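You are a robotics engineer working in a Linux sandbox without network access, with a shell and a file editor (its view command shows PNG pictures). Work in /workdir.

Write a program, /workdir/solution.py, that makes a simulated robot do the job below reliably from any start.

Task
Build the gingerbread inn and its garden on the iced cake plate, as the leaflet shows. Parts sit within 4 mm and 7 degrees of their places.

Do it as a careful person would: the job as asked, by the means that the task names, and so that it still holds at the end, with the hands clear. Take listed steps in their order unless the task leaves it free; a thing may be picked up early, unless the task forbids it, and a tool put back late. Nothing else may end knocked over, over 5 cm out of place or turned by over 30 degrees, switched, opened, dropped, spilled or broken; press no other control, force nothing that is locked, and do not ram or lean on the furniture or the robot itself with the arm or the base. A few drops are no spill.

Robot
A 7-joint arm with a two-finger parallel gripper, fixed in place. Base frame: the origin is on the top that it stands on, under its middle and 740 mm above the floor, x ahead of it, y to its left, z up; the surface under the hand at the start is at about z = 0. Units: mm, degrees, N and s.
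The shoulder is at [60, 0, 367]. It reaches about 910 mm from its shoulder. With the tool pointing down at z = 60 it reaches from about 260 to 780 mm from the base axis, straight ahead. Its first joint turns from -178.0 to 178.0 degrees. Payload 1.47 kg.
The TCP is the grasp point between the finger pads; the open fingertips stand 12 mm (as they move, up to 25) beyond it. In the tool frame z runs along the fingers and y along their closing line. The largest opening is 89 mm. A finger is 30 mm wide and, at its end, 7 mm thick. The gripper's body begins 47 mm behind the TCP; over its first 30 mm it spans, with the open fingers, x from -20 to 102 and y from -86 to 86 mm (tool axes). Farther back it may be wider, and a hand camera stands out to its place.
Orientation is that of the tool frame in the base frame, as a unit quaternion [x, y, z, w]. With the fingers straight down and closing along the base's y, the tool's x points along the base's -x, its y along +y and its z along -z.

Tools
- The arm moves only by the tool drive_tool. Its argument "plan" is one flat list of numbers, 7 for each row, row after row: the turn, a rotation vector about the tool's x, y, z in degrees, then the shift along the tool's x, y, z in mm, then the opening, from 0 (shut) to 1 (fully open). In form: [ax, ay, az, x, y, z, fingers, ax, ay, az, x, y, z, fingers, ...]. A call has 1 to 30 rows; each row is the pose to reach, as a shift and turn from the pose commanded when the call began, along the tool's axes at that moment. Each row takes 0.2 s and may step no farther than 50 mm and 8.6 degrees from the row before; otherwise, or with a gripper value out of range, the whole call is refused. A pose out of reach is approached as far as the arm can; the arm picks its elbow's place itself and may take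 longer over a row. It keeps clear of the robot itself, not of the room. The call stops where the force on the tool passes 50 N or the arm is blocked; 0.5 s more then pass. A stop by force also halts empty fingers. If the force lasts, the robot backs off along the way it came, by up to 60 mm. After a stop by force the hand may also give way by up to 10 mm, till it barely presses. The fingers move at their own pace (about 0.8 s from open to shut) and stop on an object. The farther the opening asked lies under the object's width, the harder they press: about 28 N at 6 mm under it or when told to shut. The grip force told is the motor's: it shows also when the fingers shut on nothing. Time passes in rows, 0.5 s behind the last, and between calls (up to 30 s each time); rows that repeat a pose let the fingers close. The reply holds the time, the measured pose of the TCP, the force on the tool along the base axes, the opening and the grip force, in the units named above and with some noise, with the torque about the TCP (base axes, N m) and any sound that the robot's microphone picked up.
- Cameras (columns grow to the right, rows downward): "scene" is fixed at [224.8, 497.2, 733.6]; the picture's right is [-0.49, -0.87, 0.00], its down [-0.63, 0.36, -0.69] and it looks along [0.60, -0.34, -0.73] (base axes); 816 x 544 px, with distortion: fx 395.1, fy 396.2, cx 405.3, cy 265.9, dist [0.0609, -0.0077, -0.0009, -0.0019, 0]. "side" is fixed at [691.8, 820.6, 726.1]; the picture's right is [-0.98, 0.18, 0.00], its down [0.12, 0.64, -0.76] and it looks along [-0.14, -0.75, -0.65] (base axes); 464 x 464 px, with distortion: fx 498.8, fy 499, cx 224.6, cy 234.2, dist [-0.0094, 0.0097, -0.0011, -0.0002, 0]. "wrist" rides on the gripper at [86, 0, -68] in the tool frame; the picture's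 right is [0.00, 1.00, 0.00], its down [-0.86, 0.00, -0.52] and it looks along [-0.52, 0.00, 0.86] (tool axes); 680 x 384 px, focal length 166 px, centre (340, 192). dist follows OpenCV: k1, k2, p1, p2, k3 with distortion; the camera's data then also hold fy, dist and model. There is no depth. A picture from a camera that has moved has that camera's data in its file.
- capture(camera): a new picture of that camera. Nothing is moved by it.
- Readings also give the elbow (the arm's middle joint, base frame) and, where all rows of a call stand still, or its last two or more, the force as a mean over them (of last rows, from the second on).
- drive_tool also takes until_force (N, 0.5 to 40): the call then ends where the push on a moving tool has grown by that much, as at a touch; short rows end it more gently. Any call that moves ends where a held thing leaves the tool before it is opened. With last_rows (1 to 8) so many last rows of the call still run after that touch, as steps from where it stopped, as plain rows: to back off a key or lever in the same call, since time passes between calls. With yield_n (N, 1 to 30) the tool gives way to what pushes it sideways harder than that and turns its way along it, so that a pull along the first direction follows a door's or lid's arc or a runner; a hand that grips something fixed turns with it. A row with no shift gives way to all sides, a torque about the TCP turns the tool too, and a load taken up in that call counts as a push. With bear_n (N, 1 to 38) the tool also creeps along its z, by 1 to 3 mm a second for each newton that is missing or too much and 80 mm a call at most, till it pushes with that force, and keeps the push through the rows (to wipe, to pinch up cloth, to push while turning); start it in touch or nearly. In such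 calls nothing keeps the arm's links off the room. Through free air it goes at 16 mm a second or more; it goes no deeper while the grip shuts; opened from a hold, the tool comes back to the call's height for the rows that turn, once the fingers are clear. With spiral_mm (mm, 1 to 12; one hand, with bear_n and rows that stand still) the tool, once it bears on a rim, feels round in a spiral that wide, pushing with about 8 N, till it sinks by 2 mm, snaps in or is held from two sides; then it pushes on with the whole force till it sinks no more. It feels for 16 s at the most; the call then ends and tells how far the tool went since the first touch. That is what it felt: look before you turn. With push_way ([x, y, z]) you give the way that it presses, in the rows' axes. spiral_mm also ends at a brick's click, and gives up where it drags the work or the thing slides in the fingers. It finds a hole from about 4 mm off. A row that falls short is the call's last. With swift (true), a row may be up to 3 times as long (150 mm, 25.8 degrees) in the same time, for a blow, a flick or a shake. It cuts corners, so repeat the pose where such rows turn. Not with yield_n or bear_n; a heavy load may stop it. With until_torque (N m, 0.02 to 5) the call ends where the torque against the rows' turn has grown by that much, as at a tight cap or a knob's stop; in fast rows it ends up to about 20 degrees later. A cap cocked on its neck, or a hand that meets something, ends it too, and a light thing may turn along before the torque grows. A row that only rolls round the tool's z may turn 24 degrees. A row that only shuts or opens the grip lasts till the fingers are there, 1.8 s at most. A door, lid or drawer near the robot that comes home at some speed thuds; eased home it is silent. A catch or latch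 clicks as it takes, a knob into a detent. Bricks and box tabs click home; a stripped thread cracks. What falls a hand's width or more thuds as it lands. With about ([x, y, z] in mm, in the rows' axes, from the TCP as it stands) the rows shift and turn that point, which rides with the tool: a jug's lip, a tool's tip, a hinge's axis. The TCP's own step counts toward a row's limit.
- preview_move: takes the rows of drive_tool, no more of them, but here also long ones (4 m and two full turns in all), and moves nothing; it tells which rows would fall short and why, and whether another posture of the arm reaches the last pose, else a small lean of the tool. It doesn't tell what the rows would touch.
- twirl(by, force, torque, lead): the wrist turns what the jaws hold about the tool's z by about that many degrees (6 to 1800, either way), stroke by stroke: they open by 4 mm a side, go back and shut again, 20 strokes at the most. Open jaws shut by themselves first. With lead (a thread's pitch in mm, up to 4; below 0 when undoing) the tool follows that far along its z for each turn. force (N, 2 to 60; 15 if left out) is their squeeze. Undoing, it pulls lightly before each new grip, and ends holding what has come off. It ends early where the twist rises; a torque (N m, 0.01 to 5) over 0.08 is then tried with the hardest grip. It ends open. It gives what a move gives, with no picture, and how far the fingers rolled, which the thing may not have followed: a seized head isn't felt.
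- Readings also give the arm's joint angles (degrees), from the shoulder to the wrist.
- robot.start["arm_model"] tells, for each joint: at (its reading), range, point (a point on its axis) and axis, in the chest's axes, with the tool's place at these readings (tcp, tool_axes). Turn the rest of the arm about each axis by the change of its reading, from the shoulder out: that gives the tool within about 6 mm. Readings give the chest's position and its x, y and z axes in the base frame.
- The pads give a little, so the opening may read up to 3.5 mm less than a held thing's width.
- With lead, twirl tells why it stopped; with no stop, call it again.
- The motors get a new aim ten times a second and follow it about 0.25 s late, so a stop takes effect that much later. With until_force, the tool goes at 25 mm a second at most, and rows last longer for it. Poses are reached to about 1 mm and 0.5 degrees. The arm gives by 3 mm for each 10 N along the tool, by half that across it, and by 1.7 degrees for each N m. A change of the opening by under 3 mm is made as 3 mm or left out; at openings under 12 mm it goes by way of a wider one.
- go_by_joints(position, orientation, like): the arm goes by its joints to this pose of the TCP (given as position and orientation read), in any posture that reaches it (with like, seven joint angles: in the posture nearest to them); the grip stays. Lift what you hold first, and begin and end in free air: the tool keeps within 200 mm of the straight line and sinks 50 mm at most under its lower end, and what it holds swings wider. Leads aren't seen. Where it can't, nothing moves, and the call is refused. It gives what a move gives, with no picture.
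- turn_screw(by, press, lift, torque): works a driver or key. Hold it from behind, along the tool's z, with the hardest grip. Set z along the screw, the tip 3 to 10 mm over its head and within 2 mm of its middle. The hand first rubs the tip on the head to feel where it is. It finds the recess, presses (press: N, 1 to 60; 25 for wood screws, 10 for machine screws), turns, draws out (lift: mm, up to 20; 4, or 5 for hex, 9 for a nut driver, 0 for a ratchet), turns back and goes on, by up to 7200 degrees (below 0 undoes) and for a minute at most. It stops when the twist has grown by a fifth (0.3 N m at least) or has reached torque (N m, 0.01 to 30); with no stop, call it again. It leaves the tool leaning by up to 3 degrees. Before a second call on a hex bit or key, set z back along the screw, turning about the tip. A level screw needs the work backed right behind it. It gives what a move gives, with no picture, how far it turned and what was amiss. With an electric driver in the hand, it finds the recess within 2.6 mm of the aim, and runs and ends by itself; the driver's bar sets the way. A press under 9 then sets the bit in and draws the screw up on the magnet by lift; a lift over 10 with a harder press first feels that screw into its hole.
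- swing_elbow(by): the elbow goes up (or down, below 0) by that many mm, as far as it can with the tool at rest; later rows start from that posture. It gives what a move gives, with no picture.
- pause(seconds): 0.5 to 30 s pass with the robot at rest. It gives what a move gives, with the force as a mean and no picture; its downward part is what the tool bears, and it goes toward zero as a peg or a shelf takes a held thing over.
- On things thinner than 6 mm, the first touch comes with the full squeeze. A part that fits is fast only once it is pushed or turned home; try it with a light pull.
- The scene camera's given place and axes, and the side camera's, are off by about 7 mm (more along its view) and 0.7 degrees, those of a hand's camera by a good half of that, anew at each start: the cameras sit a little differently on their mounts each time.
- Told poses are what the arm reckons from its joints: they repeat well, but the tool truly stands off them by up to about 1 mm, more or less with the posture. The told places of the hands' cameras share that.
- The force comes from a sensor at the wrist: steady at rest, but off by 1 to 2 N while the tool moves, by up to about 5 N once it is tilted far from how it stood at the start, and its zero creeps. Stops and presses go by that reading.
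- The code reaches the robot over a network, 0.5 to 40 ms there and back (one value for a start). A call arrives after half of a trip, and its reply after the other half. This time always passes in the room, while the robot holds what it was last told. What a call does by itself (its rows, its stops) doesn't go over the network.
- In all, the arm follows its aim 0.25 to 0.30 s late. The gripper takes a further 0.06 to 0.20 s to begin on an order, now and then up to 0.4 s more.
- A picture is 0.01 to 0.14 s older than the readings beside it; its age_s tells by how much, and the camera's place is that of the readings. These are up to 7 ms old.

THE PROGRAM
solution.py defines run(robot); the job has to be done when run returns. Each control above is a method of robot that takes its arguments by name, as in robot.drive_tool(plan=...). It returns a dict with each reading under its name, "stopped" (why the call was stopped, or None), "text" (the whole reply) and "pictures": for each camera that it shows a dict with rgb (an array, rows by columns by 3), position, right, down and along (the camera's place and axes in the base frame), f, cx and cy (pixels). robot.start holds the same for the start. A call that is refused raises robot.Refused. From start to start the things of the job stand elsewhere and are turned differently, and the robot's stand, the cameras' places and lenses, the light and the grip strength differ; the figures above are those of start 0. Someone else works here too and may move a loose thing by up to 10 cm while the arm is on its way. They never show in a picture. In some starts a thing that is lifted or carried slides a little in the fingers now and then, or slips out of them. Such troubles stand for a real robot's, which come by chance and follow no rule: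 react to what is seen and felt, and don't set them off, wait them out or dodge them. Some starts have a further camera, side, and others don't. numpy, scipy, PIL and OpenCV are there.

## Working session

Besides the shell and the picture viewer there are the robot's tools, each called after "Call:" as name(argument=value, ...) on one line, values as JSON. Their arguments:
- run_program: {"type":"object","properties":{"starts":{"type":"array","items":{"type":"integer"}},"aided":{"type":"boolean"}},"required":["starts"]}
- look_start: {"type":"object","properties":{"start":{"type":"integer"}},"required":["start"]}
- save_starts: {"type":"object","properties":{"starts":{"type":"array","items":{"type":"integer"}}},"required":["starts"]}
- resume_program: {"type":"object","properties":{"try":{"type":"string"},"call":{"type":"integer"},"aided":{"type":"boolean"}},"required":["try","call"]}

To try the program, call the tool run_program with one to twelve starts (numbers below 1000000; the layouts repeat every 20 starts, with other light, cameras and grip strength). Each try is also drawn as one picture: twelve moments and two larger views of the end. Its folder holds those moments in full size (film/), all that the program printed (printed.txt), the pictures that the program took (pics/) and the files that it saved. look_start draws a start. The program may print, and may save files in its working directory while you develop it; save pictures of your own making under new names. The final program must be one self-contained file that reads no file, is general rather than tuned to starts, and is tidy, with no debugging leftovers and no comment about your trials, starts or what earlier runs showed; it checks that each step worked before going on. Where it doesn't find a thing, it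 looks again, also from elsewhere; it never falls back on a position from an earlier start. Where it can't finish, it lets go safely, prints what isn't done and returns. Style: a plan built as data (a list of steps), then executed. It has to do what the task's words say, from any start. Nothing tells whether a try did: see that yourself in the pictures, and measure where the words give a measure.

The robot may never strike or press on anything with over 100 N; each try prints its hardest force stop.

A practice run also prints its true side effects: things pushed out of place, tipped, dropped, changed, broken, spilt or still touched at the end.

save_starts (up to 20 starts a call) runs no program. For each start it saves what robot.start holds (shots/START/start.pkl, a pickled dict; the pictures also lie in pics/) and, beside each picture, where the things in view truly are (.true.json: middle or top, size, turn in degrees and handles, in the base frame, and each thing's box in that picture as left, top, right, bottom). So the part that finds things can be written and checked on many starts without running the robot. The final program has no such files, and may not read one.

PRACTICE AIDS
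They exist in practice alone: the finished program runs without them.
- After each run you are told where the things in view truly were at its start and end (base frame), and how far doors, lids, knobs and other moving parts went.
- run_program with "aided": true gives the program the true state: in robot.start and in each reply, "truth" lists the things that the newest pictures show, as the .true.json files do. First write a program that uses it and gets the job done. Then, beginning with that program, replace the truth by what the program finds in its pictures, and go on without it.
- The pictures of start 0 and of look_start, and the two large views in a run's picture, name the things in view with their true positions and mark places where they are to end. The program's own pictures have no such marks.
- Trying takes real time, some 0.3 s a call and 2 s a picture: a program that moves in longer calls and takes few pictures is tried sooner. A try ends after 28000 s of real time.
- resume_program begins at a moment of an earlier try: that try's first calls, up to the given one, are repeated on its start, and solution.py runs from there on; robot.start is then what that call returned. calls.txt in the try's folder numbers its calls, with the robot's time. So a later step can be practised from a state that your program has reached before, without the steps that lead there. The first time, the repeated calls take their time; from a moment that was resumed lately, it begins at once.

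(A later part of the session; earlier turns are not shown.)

```bash
cd /workdir && ls && wc -l src/*.py dbg.py && cat src/a_geo.py src/b_kit.py
```

```text
P.json
__pycache__
an.py
ba.py
cal2.pkl
cal_002_start3.pkl
col.py
col2.py
dbg.py
dev.py
dr.py
fake.py
fitkit.py
lay.py
load.py
mfit.py
mk.sh
pics
plan_all.txt
rp.py
runs
shots
solution.py
src
src_old
src_v1
st.py
start0
t.py
t2.py
t3.py
t4.py
tl.py
v
x1.py
x2.py
x3.py
x4.py
x5.py
xbase.py
  127 src/a_geo.py
  167 src/b_kit.py
  336 src/c_vis.py
  245 src/d_plan.py
  142 src/d_seek.py
   97 src/e_arm.py
  398 src/f_job.py
   74 dbg.py
 1586 total
import collections
import functools
import itertools

import cv2
import numpy as np
from scipy.spatial.transform import Rotation

# ---------------------------------------------------------------- poses

inv = np.linalg.inv
norm = np.linalg.norm
UP = np.array([0.0, 0.0, 1.0])


def shift(x=0.0, y=0.0, z=0.0):
    T = np.eye(4)
    T[:3, 3] = x, y, z
    return T


def turn(axis, degrees):
    i, j = {"x": (1, 2), "y": (2, 0), "z": (0, 1)}[axis]
    c, s = np.cos(np.radians(degrees)), np.sin(np.radians(degrees))
    T = np.eye(4)
    T[i, i], T[i, j], T[j, i], T[j, j] = c, -s, s, c
    return T


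def from_six(v):
    """Pose from a rotation vector in degrees and a shift."""
    T = shift(*v[3:6])
    T[:3, :3] = cv2.Rodrigues(np.radians(np.asarray(v[:3], float)))[0]
    return T


def to_six(T):
    return np.r_[np.degrees(Rotation.from_matrix(T[:3, :3]).as_rotvec()), T[:3, 3]]


def apply(T, points):
    return np.asarray(points, float) @ T[:3, :3].T + T[:3, 3]


def apart(A, B):
    """Distance (mm) and angle (degrees) between two poses."""
    v = to_six(inv(A) @ B)
    return norm(v[3:]), norm(v[:3])


def blend(A, B, share):
    return A @ from_six(to_six(inv(A) @ B) * share)


def heading(v):
    return np.degrees(np.arctan2(v[1], v[0]))


def tilt(T):
    return np.degrees(np.arccos(np.clip(T[2, 2], -1, 1)))


# ---------------------------------------------------------------- solids


class Shape:
    """A closed solid with flat faces, wound anticlockwise as seen from outside."""

    def __init__(self, points, faces):
        self.points = np.array(points, float)
        self.faces = [np.array(f) for f in faces]
        normals = [np.cross(p, np.roll(p, -1, 0)).sum(0) for p in (self.points[f] for f in self.faces)]
        self.normals = np.array([n / max(norm(n), 1e-9) for n in normals])
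        self.anchors = np.array([self.points[f[0]] for f in self.faces])
        owner = {(f[i - 1], f[i]): k for k, f in enumerate(self.faces) for i in range(len(f))}
        self.edges = np.array([(a, b, k, owner[b, a]) for (a, b), k in owner.items() if a < b])
        self.creased = (self.normals[self.edges[:, 2]] * self.normals[self.edges[:, 3]]).sum(1) < 0.85


def slab(outline, y0, y1):
    """An outline in x and z, drawn out from y0 to y1."""
    o = np.array(outline, float)
    if (o[:, 0] * np.roll(o[:, 1], -1) - o[:, 1] * np.roll(o[:, 0], -1)).sum() < 0:
        o = o[::-1]
    n = len(o)
    points = [(x, y, z) for y in (y0, y1) for x, z in o]
    sides = [(i, n + i, n + (i + 1) % n, (i + 1) % n) for i in range(n)]
    return Shape(points, [range(n), range(2 * n - 1, n - 1, -1)] + sides)


def box(x0, x1, y0, y1, z0, z1):
    return slab([(x0, z0), (x1, z0), (x1, z1), (x0, z1)], y0, y1)


def lathe(profile, n=20):
    """A profile of radii and heights, turned about z."""
    a = np.arange(n) * 2 * np.pi / n
    points = [(r * np.cos(t), r * np.sin(t), z) for r, z in profile for t in a]
    last = (len(profile) - 1) * n
    sides = [(k + i, k + (i + 1) % n, k + n + (i + 1) % n, k + n + i) for k in range(0, last, n) for i in range(n)]
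    return Shape(points, [range(n - 1, -1, -1), range(last, last + n)] + sides)


def mirrored(half):
    return list(half) + [(-x, z) for x, z in reversed(half) if x > 0]


class Frame:
    """A pose that may ride on another one."""

    def __init__(self, local, parent=None):
        self.local, self.parent = local, parent

    @property
    def pose(self):
        return self.local if self.parent is None else self.parent.pose @ self.local

    def put(self, pose, parent):
        self.local, self.parent = inv(parent.pose) @ pose, parent


class Body(Frame):
    """A solid at a pose, and what it is made of."""

    def __init__(self, name, shape, stuff, parent, local=np.eye(4)):
        super().__init__(local, parent)
        self.name, self.shape, self.stuff = name, shape, stuff


# ---------------------------------------------------------------- the kit
# The work frame lies on the table under the middle of the serving board's plate: x along the board
# from the house panels to the firs, y toward the leaflet, z up. A part's own frame has its origin
# under the middle of its foot, z up and y through its thickness.

BOARD_TOP, ICING_TOP = 14.0, 30.0
FIR_SIDE = [(30, 0), (30, 11), (18.4, 30.5), (24.5, 30.5), (13.6, 53.5), (18.7, 53.5), (10.4, 76)]
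OUTLINES = {
    "wall": mirrored([(65, 0), (65, 60), (51.5, 60), (50, 57), (50, 29.5), (40, 29.5), (40, 57), (38.5, 60)]),
    "gable": mirrored([(48.5, 0), (50, 3), (50, 30.5), (60, 30.5), (60, 3), (61.5, 0), (75, 0), (75, 48.3),
                       (88.8, 64.5), (82.2, 70), (75.2, 61.4), (0, 125)]),
    "roof": mirrored([(62.5, 0), (62.5, 96)]),
    "split fir": mirrored(FIR_SIDE + [(6.5, 76), (5, 73), (5, 37.5)]),
    "pointed fir": mirrored([(5, 38), (5, 3), (6.5, 0)] + FIR_SIDE + [(0, 92)]),
    "fence": mirrored([(40, 0), (40, 28), (32, 36), (24, 28), (16, 36), (8, 28), (0, 36)]),
    "sign": mirrored([(12, 0), (12, 11), (5.2, 21.5), (5.2, 35.5), (21, 35.5), (21, 61)]),
}
PROFILES = {
    "gumdrop": [(9, 0), (9, 11), (8.1, 15.4), (5.8, 19), (2.7, 20.9)],
    "stick": [(4.5, 0), (4.5, 60)],
    "ridge": [(5, -57), (5, 57)],
}
SHAPES = {kind: slab(outline, -4, 4) for kind, outline in OUTLINES.items()}
SHAPES.update({kind: lathe(profile) for kind, profile in PROFILES.items()})
SHAPES["ridge"] = Shape(apply(turn("y", 90), SHAPES["ridge"].points), SHAPES["ridge"].faces)
WIDTHS = dict(dict.fromkeys(OUTLINES, 8.0), gumdrop=18.0, stick=9.0, ridge=10.0)
ROUND = ("gumdrop", "stick")

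# What the kit holds: kind, stuff, half the length of its holder on the board, and the holders' places.
CONTENTS = [
    ("wall", "biscuit", 30, [(-280, -166), (-280, -114)]),
    ("roof", "biscuit", 30, [(-280, -62), (-280, -10)]),
    ("gable", "biscuit", 30, [(-280, 42), (-280, 94)]),
    ("split fir", "fir", 20, [(225, 42), (325, 42)]),
    ("pointed fir", "fir", 25, [(225, 94), (325, 94)]),
    ("fence", "biscuit", 30, [(235, -62), (235, -10)]),
    ("sign", "biscuit", 12, [(335, -24)]),
    ("stick", "mint", 0, [(85, -170), (140, -170)]),
    ("ridge", "mint", 0, [(285, -155)]),
    ("gumdrop", "yellow", 0, [(-135, -170)]),
    ("gumdrop", "orange", 0, [(-80, -170)]),
    ("gumdrop", "red", 0, [(-25, -170)]),
    ("gumdrop", "purple", 0, [(30, -170)]),
]

HOUSE_Y, EAVE_X, EAVE_Z, PITCH, RIDGE_Z = 35.5, 75.2, 91.4, 40.2, 158.7


def on_plate(x, y, yaw=0.0):
    return shift(x, y, ICING_TOP) @ turn("z", yaw)


def on_slope(side):
    """Where a roof lies on the gables, its foot against their lips."""
    return (shift(0, HOUSE_Y, 0) @ turn("z", 90 - 90 * side) @ shift(EAVE_X, 0, EAVE_Z)
            @ turn("y", PITCH - 90) @ shift(4, 0, 0) @ turn("z", 90))


# The leaflet's steps in their order: number, kind, stuff and the places on the plate.
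LEAFLET = [
    (2, "wall", "biscuit", [on_plate(55, HOUSE_Y, 90), on_plate(-55, HOUSE_Y, 90)]),
    (3, "gable", "biscuit", [on_plate(0, HOUSE_Y + 45), on_plate(0, HOUSE_Y - 45)]),
    (4, "roof", "biscuit", [on_slope(1), on_slope(-1)]),
    (5, "ridge", "mint", [shift(0, HOUSE_Y, RIDGE_Z) @ turn("z", 90)]),
    (6, "split fir", "fir", [on_plate(-122, 45.5, 90), on_plate(122, 45.5, 90)]),
    (7, "pointed fir", "fir", [on_plate(-122, 45.5), on_plate(122, 45.5)]),
    (8, "gumdrop", "orange", [on_plate(87.5, -57.5)]),
    (8, "gumdrop", "purple", [on_plate(35, -57.5)]),
    (8, "gumdrop", "yellow", [on_plate(-35, -57.5)]),
    (8, "gumdrop", "red", [on_plate(-87.5, -57.5)]),
    (9, "sign", "biscuit", [on_plate(128, -39.5)]),
    (10, "fence", "biscuit", [on_plate(-95, -95.5), on_plate(95, -95.5)]),
    (11, "stick", "mint", [on_plate(-28, -95.5), on_plate(28, -95.5)]),
]


def plate_solids(plate):
    """The plate with its path and the icing rails, stops and rings that take the parts."""
    solids = [Body("drum", box(-160, 160, -112, 112, BOARD_TOP, 28), "other", plate),
              Body("plate", box(-159, 159, -111, 111, 28, ICING_TOP), "icing", plate),
              Body("path", box(-13, 13, -111, -15.6, ICING_TOP, ICING_TOP + 0.3), "path", plate)]

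    def rails(T, gap, thick, high, start, end):
        shape = slab([(gap, 0), (gap + thick, 0), (gap + thick, high), (gap + 2, high), (gap, high - 2.8)], start, end)
        solids.extend(Body("rail", shape, "icing", plate, T @ turn("z", a)) for a in (0, 180))

    def seat(T, spans, half):
        for start, end in spans:
            rails(T @ turn("z", 90), 4.7, 5.3, 8.7, start, end)
        rails(T, half + 1.1, 4.6, 7.7, -5.7, 5.7)

    ring = lathe([(13.4, 0), (13.4, 5), (11.1, 5), (9.6, 3), (9.6, 0.1)])
    socket = lathe([(9.6, 0), (9.6, 13.2), (7.2, 13.2), (5, 9.2), (5, 0.1)])
    for _, kind, _, places in LEAFLET:
        for T in places:
            if kind in ("gumdrop", "stick"):
                solids.append(Body("rail", ring if kind == "gumdrop" else socket, "icing", plate, T))
            spans = {"wall": [(-32.5, 32.5)], "split fir": [(12.4, 27.7), (-27.7, -12.4)],
                     "fence": [(-29.7, 29.7)], "sign": [(-9.8, 9.8)]}.get(kind)
            if spans:
                seat(T, spans, max(x for x, z in OUTLINES[kind] if z == 0))
    return solids


def board_solids(board):
    """The table, the board and the holders on it."""
    solids = [Body("table", box(-430, 430, -235, 135, -5, 0), "wood", board),
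              Body("board", box(-390, 390, -210, 119.5, 0, BOARD_TOP), "board", board)]
    for kind, _, half, places in CONTENTS:
        for x, y in places:
            T = shift(x, y, BOARD_TOP)
            shapes = []
            if half:
                shapes = [box(-half, half, 6, 10.7, 0, 12), box(-half, half, -10.7, -6, 0, 12)]
            elif kind == "stick":
                shapes = [lathe([(9.5, 0), (9.5, 12)])]
            elif kind == "ridge":
                shapes = [box(a - 4, a + 4, b, b + 5, 0, 16) for a in (-35, 35) for b in (-10.5, 5.5)]
            solids += [Body("holder", shape, "board", board, T) for shape in shapes]
    return solids


class Part(Body):
    """A piece of the kit. It rides on the board, the hand or the plate; home is where the kit keeps it."""

    def __init__(self, kind, stuff, board, home):
        super().__init__(stuff + " gumdrop" if kind == "gumdrop" else kind, SHAPES[kind], stuff, board, home)
        self.kind, self.home, self.width = kind, home, WIDTHS[kind]
        self.middle = (self.shape.points.min(0) + self.shape.points.max(0)) / 2


def kit_parts(board):
    return [Part(kind, stuff, board, shift(x, y, 29.5 if kind == "ridge" else BOARD_TOP))
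            for kind, stuff, _, places in CONTENTS for x, y in places]


# ---------------------------------------------------------------- the hand

OPEN = 88.9
MOUNT = shift(85.92, -0.44, -68.35) @ turn("y", -31.14) @ turn("z", 90)


def fingertip(opening):
    """How far the fingertips stand beyond the TCP; they swing on links."""
    return np.sqrt(55.0 ** 2 - (opening / 2 - 10) ** 2) - 30.3


def hand_boxes(opening):
    """The hand as boxes in the tool frame: x, y and z limits, and the room that each should keep."""
    y, tip = opening / 2, fingertip(opening)
    finger = [(-15, 15, y, y + 6.3, tip - 40, tip, 1.0), (-10, 10, y, y + 12.4, tip - 40, tip - 12, 1.5),
              (-15, 15, y, y + 17, tip - 54, tip - 39, 3.0), (-13, 13, y, y + 32, tip - 70, tip - 52, 3.0),
              (-13, 13, y, y + 45, tip - 75, tip - 57, 2.0)]
    boxes = finger + [(x0, x1, -y1, -y0, z0, z1, room) for x0, x1, y0, y1, z0, z1, room in finger]
    return np.array(boxes + [(-20, 20, -62, 62, -80, -45, 5), (-40, 40, -62, 62, -150, -77, 6),
                             (20, 104, -23, 23, -105, -52, 6), (-48, 48, -48, 48, -290, -150, 12)], float)


def hand_solids(hand, opening):
    """The hand as its own camera sees it."""
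    y, tip = opening / 2, fingertip(opening)
    shapes = [("finger", box(-15, 15, y, y + 6, tip - 38, tip)), ("other", box(-10, 10, y + 3, y + 13.5, tip - 40, tip - 10.5)),
              ("other", box(-16, 17, y - 0.5, y + 45, -70, tip - 36))]
    return ([Body("hand", shape, stuff, hand, turn("z", a)) for a in (0, 180) for stuff, shape in shapes]
            + [Body("hand", box(-20, 17, -80, 80, -80, -41), "other", hand)])
```

```bash
cd /workdir && cat src/d_plan.py src/e_arm.py
```

```text
# ---------------------------------------------------------------- reach, room and grips

SHOULDER = np.array([60.0, 0.0, 367.0])
ARM_SPAN, WRIST_BACK, WRIST_SIDE = 648.8, 246.8, 76.0
DOWN = turn("y", 180)

# How much of a part the pads must cover, and how much is enough, in square mm.
PAD_AREAS = {"gumdrop": (35, 70), "stick": (90, 200), "ridge": (45, 80), "split fir": (180, 400),
             "pointed fir": (85, 300), "sign": (250, 700), "fence": (260, 530)}


@functools.cache
def cloud(shape):
    """Points strewn over a solid's surface."""
    step = 3.0 if np.ptp(shape.points, axis=0).max() < 200 else 8.0
    points = [np.linspace(shape.points[a], shape.points[b], 2 + int(norm(shape.points[a] - shape.points[b]) / step))
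              for a, b in shape.edges[:, :2]]
    for face, n in zip(shape.faces, shape.normals):
        corners = shape.points[face]
        u = np.cross(n, np.eye(3)[np.argmin(abs(n))])
        axes = np.array([u, np.cross(n, u)]) / norm(u)
        flat = (corners - corners[0]) @ axes.T / step
        low = np.floor(flat.min(0))
        if np.ptp(flat, axis=0).min() > 2.5:
            mask = np.zeros((np.ceil(flat.max(0)) - low + 1).astype(int)[::-1], np.uint8)
            cv2.fillPoly(mask, [np.rint((flat - low) * 16).astype(np.int32)], 1, cv2.LINE_8, 4)
            inner = np.argwhere(cv2.erode(mask, np.ones((3, 3)), borderValue=0))[:, ::-1]
            points.append(corners[0] + (inner + low) * step @ axes)
    return thinned(np.vstack(points), 1.5)


def thinned(points, step):
    return points[np.unique(np.rint(points / step), axis=0, return_index=True)[1]]


def clouds(bodies):
    return np.vstack([apply(b.pose, cloud(b.shape)) for b in bodies if b.name != "table"])


def room_left(tool, boxes, points, most):
    """By how much boxes in the tool frame keep more than their due room from the points (below 0: too near)."""
    p = tool[:3, :3].T.astype(np.float32) @ points - (tool[:3, 3] @ tool[:3, :3]).astype(np.float32)[:, None]
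    low, high, due = boxes[:, 0:6:2, None], boxes[:, 1:6:2, None], boxes[:, 6]
    reach = (due + most)[:, None, None]
    outer = np.float32(low - reach), np.float32(high + reach)
    p = p.compress(((p > outer[0].min(0)) & (p < outer[1].max(0))).all(0), 1)
    which, close = np.nonzero(((p > outer[0]) & (p < outer[1])).all(1))
    gaps = np.maximum(low[which, :, 0] - p.T[close], p.T[close] - high[which, :, 0])
    return (norm(np.maximum(gaps, 0), axis=1) + np.minimum(gaps.max(1), 0) - due[which]).min(initial=most)


def nearby(points, tool, radius=330.0):
    """The points round a pose, as columns."""
    return np.ascontiguousarray(points[norm(points - tool[:3, 3], axis=1) < radius].T, np.float32)


def outward(position, axis):
    """The way from the shoulder to the wrist: its part along the tool's axis and its part across."""
    way = position - WRIST_BACK * axis - SHOULDER
    along = (way * axis).sum(-1)
    return along, way - along[..., None] * axis


def stretch_left(tool):
    along, across = outward(tool[..., :3, 3], tool[..., :3, 2])
    return ARM_SPAN - np.hypot(along, norm(across, axis=-1) - WRIST_SIDE)


def reach_left(tool):
    """How far a pose, or each of a stack, lies inside the arm's reach."""
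    across = outward(tool[..., :3, 3], tool[..., :3, 2])[1]
    radius = norm((tool[..., :3, 3] - SHOULDER)[..., :2], axis=-1)
    return np.minimum(stretch_left(tool), np.minimum(norm(across, axis=-1) - 120, radius - 150))


def roll_of(tool):
    """The last joint's angle with the elbow up: 0 where the camera is on the far side."""
    across = outward(tool[..., :3, 3], tool[..., :3, 2])[1]
    return np.degrees(np.arctan2(-(across * tool[..., :3, 1]).sum(-1), (across * tool[..., :3, 0]).sum(-1)))


def posed(position, axis, roll):
    axis = axis / norm(axis)
    across = outward(position, axis)[1]
    T = shift(*position)
    T[:3, :3] = np.c_[across, np.cross(axis, across), axis * norm(across)] / norm(across)
    return T @ turn("z", roll)


def between(A, B, share):
    """A pose on the straight way from A to B that never takes the last joint through its limit."""
    mix = (1 - share) * A + share * B
    return posed(mix[:3, 3], mix[:3, 2], (1 - share) * roll_of(A) + share * roll_of(B))


def within(tool, spare):
    """The pose drawn in toward the shoulder, or pushed out, as far as the arm needs."""
    way = (tool[:3, 3] - SHOULDER) * (1, 1, 0)
    for _ in range(150):
        if reach_left(tool) >= spare:
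            break
        tool = shift(*(-2 if stretch_left(tool) < spare else 2) * way / norm(way)) @ tool
    return tool


def strain(tools):
    """A cost for a row of poses near the arm's limits; infinite beyond them."""
    spare, roll = reach_left(tools).min(0), abs(roll_of(tools)).max(0)
    cost = np.maximum(0, 30 - spare) ** 2 / 40 + np.maximum(0, roll - 115) ** 2 / 100
    steep = tools[0, ..., 2, 2]
    return np.where((spare < 4) | (roll > 155) | (steep > -0.35), np.inf, cost + 60 * np.maximum(0, steep + 0.7))


def silhouette(kind):
    """The part as the finger pads meet it: points 1.5 mm apart in its x and z."""
    outline = OUTLINES.get(kind) or {"gumdrop": mirrored([(9, 0), (9, 12)]), "stick": mirrored([(4.5, 0), (4.5, 60)]),
                                     "ridge": mirrored([(57, -1.5), (57, 1.5)])}[kind]
    outline = np.array(outline, np.float32)
    grid = np.array([(x, z) for x in np.arange(-89.25, 90, 1.5) for z in np.arange(-0.75, 125, 1.5)])
    return grid[[cv2.pointPolygonTest(outline, (float(x), float(z)), False) > 0 for x, z in grid]]


def grip_at(kind, x, z, lean, flip):
    """The tool in the part's frame, with the middle of the fingertips at x, z."""
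    return shift(x, 0, z) @ turn("y", lean) @ turn("z", 180 * flip) @ DOWN @ shift(0, 0, -fingertip(WIDTHS[kind]))


@functools.cache
def grips(kind):
    """Ways to hold a part by its faces: their costs and the tool's poses in the part's frame."""
    flesh = silhouette(kind)
    middle, half, top = flesh.mean(0), flesh[:, 0].max(), flesh[:, 1].max()
    least, enough = PAD_AREAS.get(kind, (300, 800))
    xs = {"gumdrop": np.arange(-9, 10, 3), "stick": np.arange(-9, 10, 3), "pointed fir": np.arange(-24, 25, 3)}
    zs = {"gumdrop": np.arange(6.5, 14, 1.0), "ridge": np.arange(-4, 4, 1.0), "pointed fir": np.arange(53.5, 85, 1.5)}
    xs, zs = xs.get(kind, np.arange(-60, 61, 6)), zs.get(kind, np.arange(top - 36, top - 6, 3.0))
    costs, poses = [], []
    for lean in range(-60, 61, 6):
        s, c = np.sin(np.radians(lean)), np.cos(np.radians(lean))
        for x, z in itertools.product(xs[abs(xs) < half + 6], zs):
            across, depth = ((flesh - (x, z)) @ [[c, s], [-s, c]]).T
            touched = (abs(across) < 14.5) & (depth > 1) & (depth < 36)
            area = touched.sum() * 2.25
            if area < least or (depth[abs(across) < 22] > 44).any():
                continue
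            cost = (abs(lean) / 4 + (lean / 16) ** 2 + abs(flesh[touched, 0].mean() - middle[0]) / 4
                    + abs(across[touched].mean()) / 3 + 25 * max(0, 1 - area / enough) + 4 * max(0, area / enough - 1.25))
            for flip in (0,) if kind in ROUND else (0, 1):
                costs.append(cost)
                poses.append(grip_at(kind, x, z, lean, flip))
    return np.array(costs), np.array(poses)


def spins(kind):
    """Turns after which a part looks the same."""
    return np.array([turn("z", a) for a in range(0, 360, 15 if kind in ROUND else 180)])


def raised(T, by):
    return shift(0, 0, by) @ T


def drawn_out(tool, by):
    """The tool moved as steeply up as it can go without pushing a pad against what is between them."""
    closing = tool[..., :3, 1]
    way = UP - closing * closing[..., 2:]
    moved = tool.copy()
    moved[..., :3, 3] += by * way / np.maximum(norm(way, axis=-1, keepdims=True), 1e-6)
    return moved


def backed(T, by):
    return T @ shift(0, 0, -by)


def let_go_at(kind, place, grip, second):
    """Where a part is when the fingers open. A roof is let go with its top a little lifted, the second one
    by the finger's thickness; the long stick is let go just over its groove."""
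    if kind == "roof" and tilt(place) > 10:
        inner = -4.0 * np.sign(place[2, 1])
        return place @ shift(0, inner, 0) @ turn("x", np.sign(inner) * (9.5 if second else 2.0)) @ shift(0, -inner, 0)
    if kind == "ridge":
        tip = fingertip(WIDTHS[kind])
        lowest = (place @ grip @ [(-15, 15), (0, 0), (tip, tip), (1, 1)])[..., 2, :].min(-1)
        return place + (place[2, 3] + 2.0 - lowest)[..., None, None] * (shift(0, 0, 1) - np.eye(4))
    return place


def openings(kind):
    """The fingers' opening for going over a part, and for letting go of it."""
    return WIDTHS[kind] + 14, WIDTHS[kind] + (5 if kind == "roof" else 7)


Grip = collections.namedtuple("Grip", "cost source place tool")


def choose_grip(kind, source, place, points, second=False):
    """The best grip that takes a part from source to place, or None. Source and place come back turned as
    that grip needs them. The hand keeps off the points."""
    costs, tools = grips(kind)
    sources, places = source @ spins(kind), place @ spins(kind)
    picks = sources[:, None] @ tools
    drops = np.array([let_go_at(kind, T, tools, second) @ tools for T in places])
    picks = np.array([picks, drawn_out(picks, 25), drawn_out(picks, 70)])
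    drops = np.array([drops, raised(drops, 25), raised(drops, 70), backed(drops, 30)])
    pick_strain, drop_strain = strain(picks), strain(drops)
    wide, ajar = (hand_boxes(opening) for opening in openings(kind))
    before, after = nearby(points, source, 400), nearby(points, place, 400)

    def cheapest(strains, poses, limit, boxes, points):
        chosen = (limit, None)
        for spin in np.argsort(strains):
            if strains[spin] >= chosen[0]:
                break
            room = 3.0
            for T in poses[:, spin]:
                room = room_left(T, boxes, points, room) if room >= 0 else room
            if room >= 0 and strains[spin] + 3 - room < chosen[0]:
                chosen = (strains[spin] + 3 - room, spin)
        return chosen

    best, limit = None, np.inf
    least = costs + pick_strain.min(0) + drop_strain.min(0)
    for n in np.argsort(least):
        if least[n] >= limit - 0.5:
            break
        drop_cost, drop = cheapest(drop_strain[:, n], drops[:, :, n], limit - costs[n] - pick_strain[:, n].min(), ajar, after)
        if drop is None:
            continue
        pick_cost, pick = cheapest(pick_strain[:, n], picks[:, :, n], limit - costs[n] - drop_cost, wide, before)
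        if pick is not None:
            limit = costs[n] + pick_cost + drop_cost
            best = Grip(limit, sources[pick], places[drop], tools[n])
    return best


def surroundings(board):
    """Points for the table round the board, for where the leaflet may stand, and for the robot's own stand."""
    table = np.mgrid[-470:470:8, -290:130:8, 0:1].reshape(3, -1).T
    x, z = np.mgrid[-330:380:12, 0:272:10].reshape(2, -1)
    stand = np.mgrid[-120:190:12, -150:151:12, 100:101].reshape(3, -1).T
    return np.vstack([apply(board, table[(abs(table[:, 0]) > 390) | (table[:, 1] < -210)]),
                      apply(board, np.c_[x, 130 + 0.577 * z, z]), stand])


# ---------------------------------------------------------------- the arm


class Arm:
    """Moves and readings. Rows are reckoned from aim: where the tool stands, on average, for the pose last
    commanded. That takes out the arm's sag without chasing its scatter."""

    def __init__(self, robot):
        self.robot, self.hand, self.mount = robot, Frame(np.eye(4)), Frame(MOUNT)
        self.opening = OPEN
        self.read(robot.start)
        self.aim = self.tool

    def read(self, reply):
        self.hand.local = shift(*reply["position"])
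        self.hand.local[:3, :3] = Rotation.from_quat(reply["orientation"]).as_matrix()
        self.width, self.squeeze = reply["grip_width"], reply["gripper_force"]
        self.joints = np.array(reply["joint angles"], float)
        self.stopped = reply["stopped"] or ("out of reach" if "out of reach" in reply["text"] else None)

    @property
    def tool(self):
        return self.hand.local

    def drive(self, poses, **guard):
        """One row for each pose. True if the arm got through them."""
        for first in range(0, len(poses), 30):
            part = poses[first:first + 30]
            rows = [np.r_[to_six(inv(self.aim) @ T), self.opening / OPEN] for T in part]
            self.read(self.robot.drive_tool(plan=np.ravel(rows).tolist(), **guard))
            trust = 1.0 if self.stopped else 0.4 if apart(self.aim, part[-1])[0] < 100 else 0.7
            self.aim = blend(part[-1], self.tool, trust)
            if self.stopped:
                return False
        return True

    def follow(self, legs, pace=36.0, rest=2, **guard):
        """Goes through each leg's poses at up to pace mm a row, gently at the legs' ends."""
        rows, last = [], self.aim
        for leg in legs:
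            poses = [last] + list(leg)
            lengths = np.r_[0, np.cumsum([max(mm / pace, degrees / 7.0, 1e-6) for mm, degrees in map(apart, poses, poses[1:])])]
            steps = np.ones(max(1, int(np.ceil(lengths[-1] + (pace > 10)))))
            steps[[0, -1]] = 0.5 if pace > 10 else 1
            for at in np.cumsum(steps) / steps.sum() * lengths[-1]:
                n = min(np.searchsorted(lengths, at) - 1, len(poses) - 2)
                rows.append(blend(poses[n], poses[n + 1], (at - lengths[n]) / (lengths[n + 1] - lengths[n])))
            last = poses[-1]
        return self.drive(rows + [last] * rest, **guard)

    def move(self, goal, **how):
        return self.follow([[goal]], **how)

    def feel(self, goal, force, pace=2.0):
        """Creeps to the goal and stops at a touch. True if it got there."""
        return self.move(goal, pace=pace, rest=1, until_force=force)

    def settle(self):
        """Bears lightly down and gives way sideways, so that a chamfer can guide what the hand holds."""
        for rows, give in ((8, {}), (10, {"yield_n": 1})):
            self.drive([self.aim] * rows, bear_n=3, push_way=(-self.aim[2, :3]).tolist(), **give)
            self.aim = self.tool

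    def lift_elbow(self):
        self.read(self.robot.swing_elbow(by=200))

    def unwind(self, goal):
        """Goes to the goal by the joints, in the posture that leaves them the most play."""
        like = np.array([heading(goal[:3, 3] - SHOULDER), 0, 0, self.joints[3], 0, self.joints[5], roll_of(goal)])
        self.read(self.robot.go_by_joints(position=goal[:3, 3].tolist(), like=like.tolist(),
                                          orientation=Rotation.from_matrix(goal[:3, :3]).as_quat().tolist()))
        self.aim = self.tool

    def fingers(self, opening):
        self.opening = opening
        return self.drive([self.aim] * 3)

    def pinch(self, width):
        """A light hold on a brittle thing. The jaws press hard once they are told a millimetre under its width,
        so they are told less than that, and close anew till they come to rest with a small squeeze."""
        for _ in range(14):
            self.opening = width - 0.75
            self.drive([self.aim])
            if self.squeeze > 2.3:
                break
            self.opening = width + 6
            self.drive([self.aim])

    def look(self, camera="wrist"):
        picture = self.robot.capture(camera=camera)["pictures"][camera]
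        if camera != "wrist":
            return View(picture)
        view = View(picture, self.mount, self.width)
        self.hand.local = view.carrier.local
        return view
```

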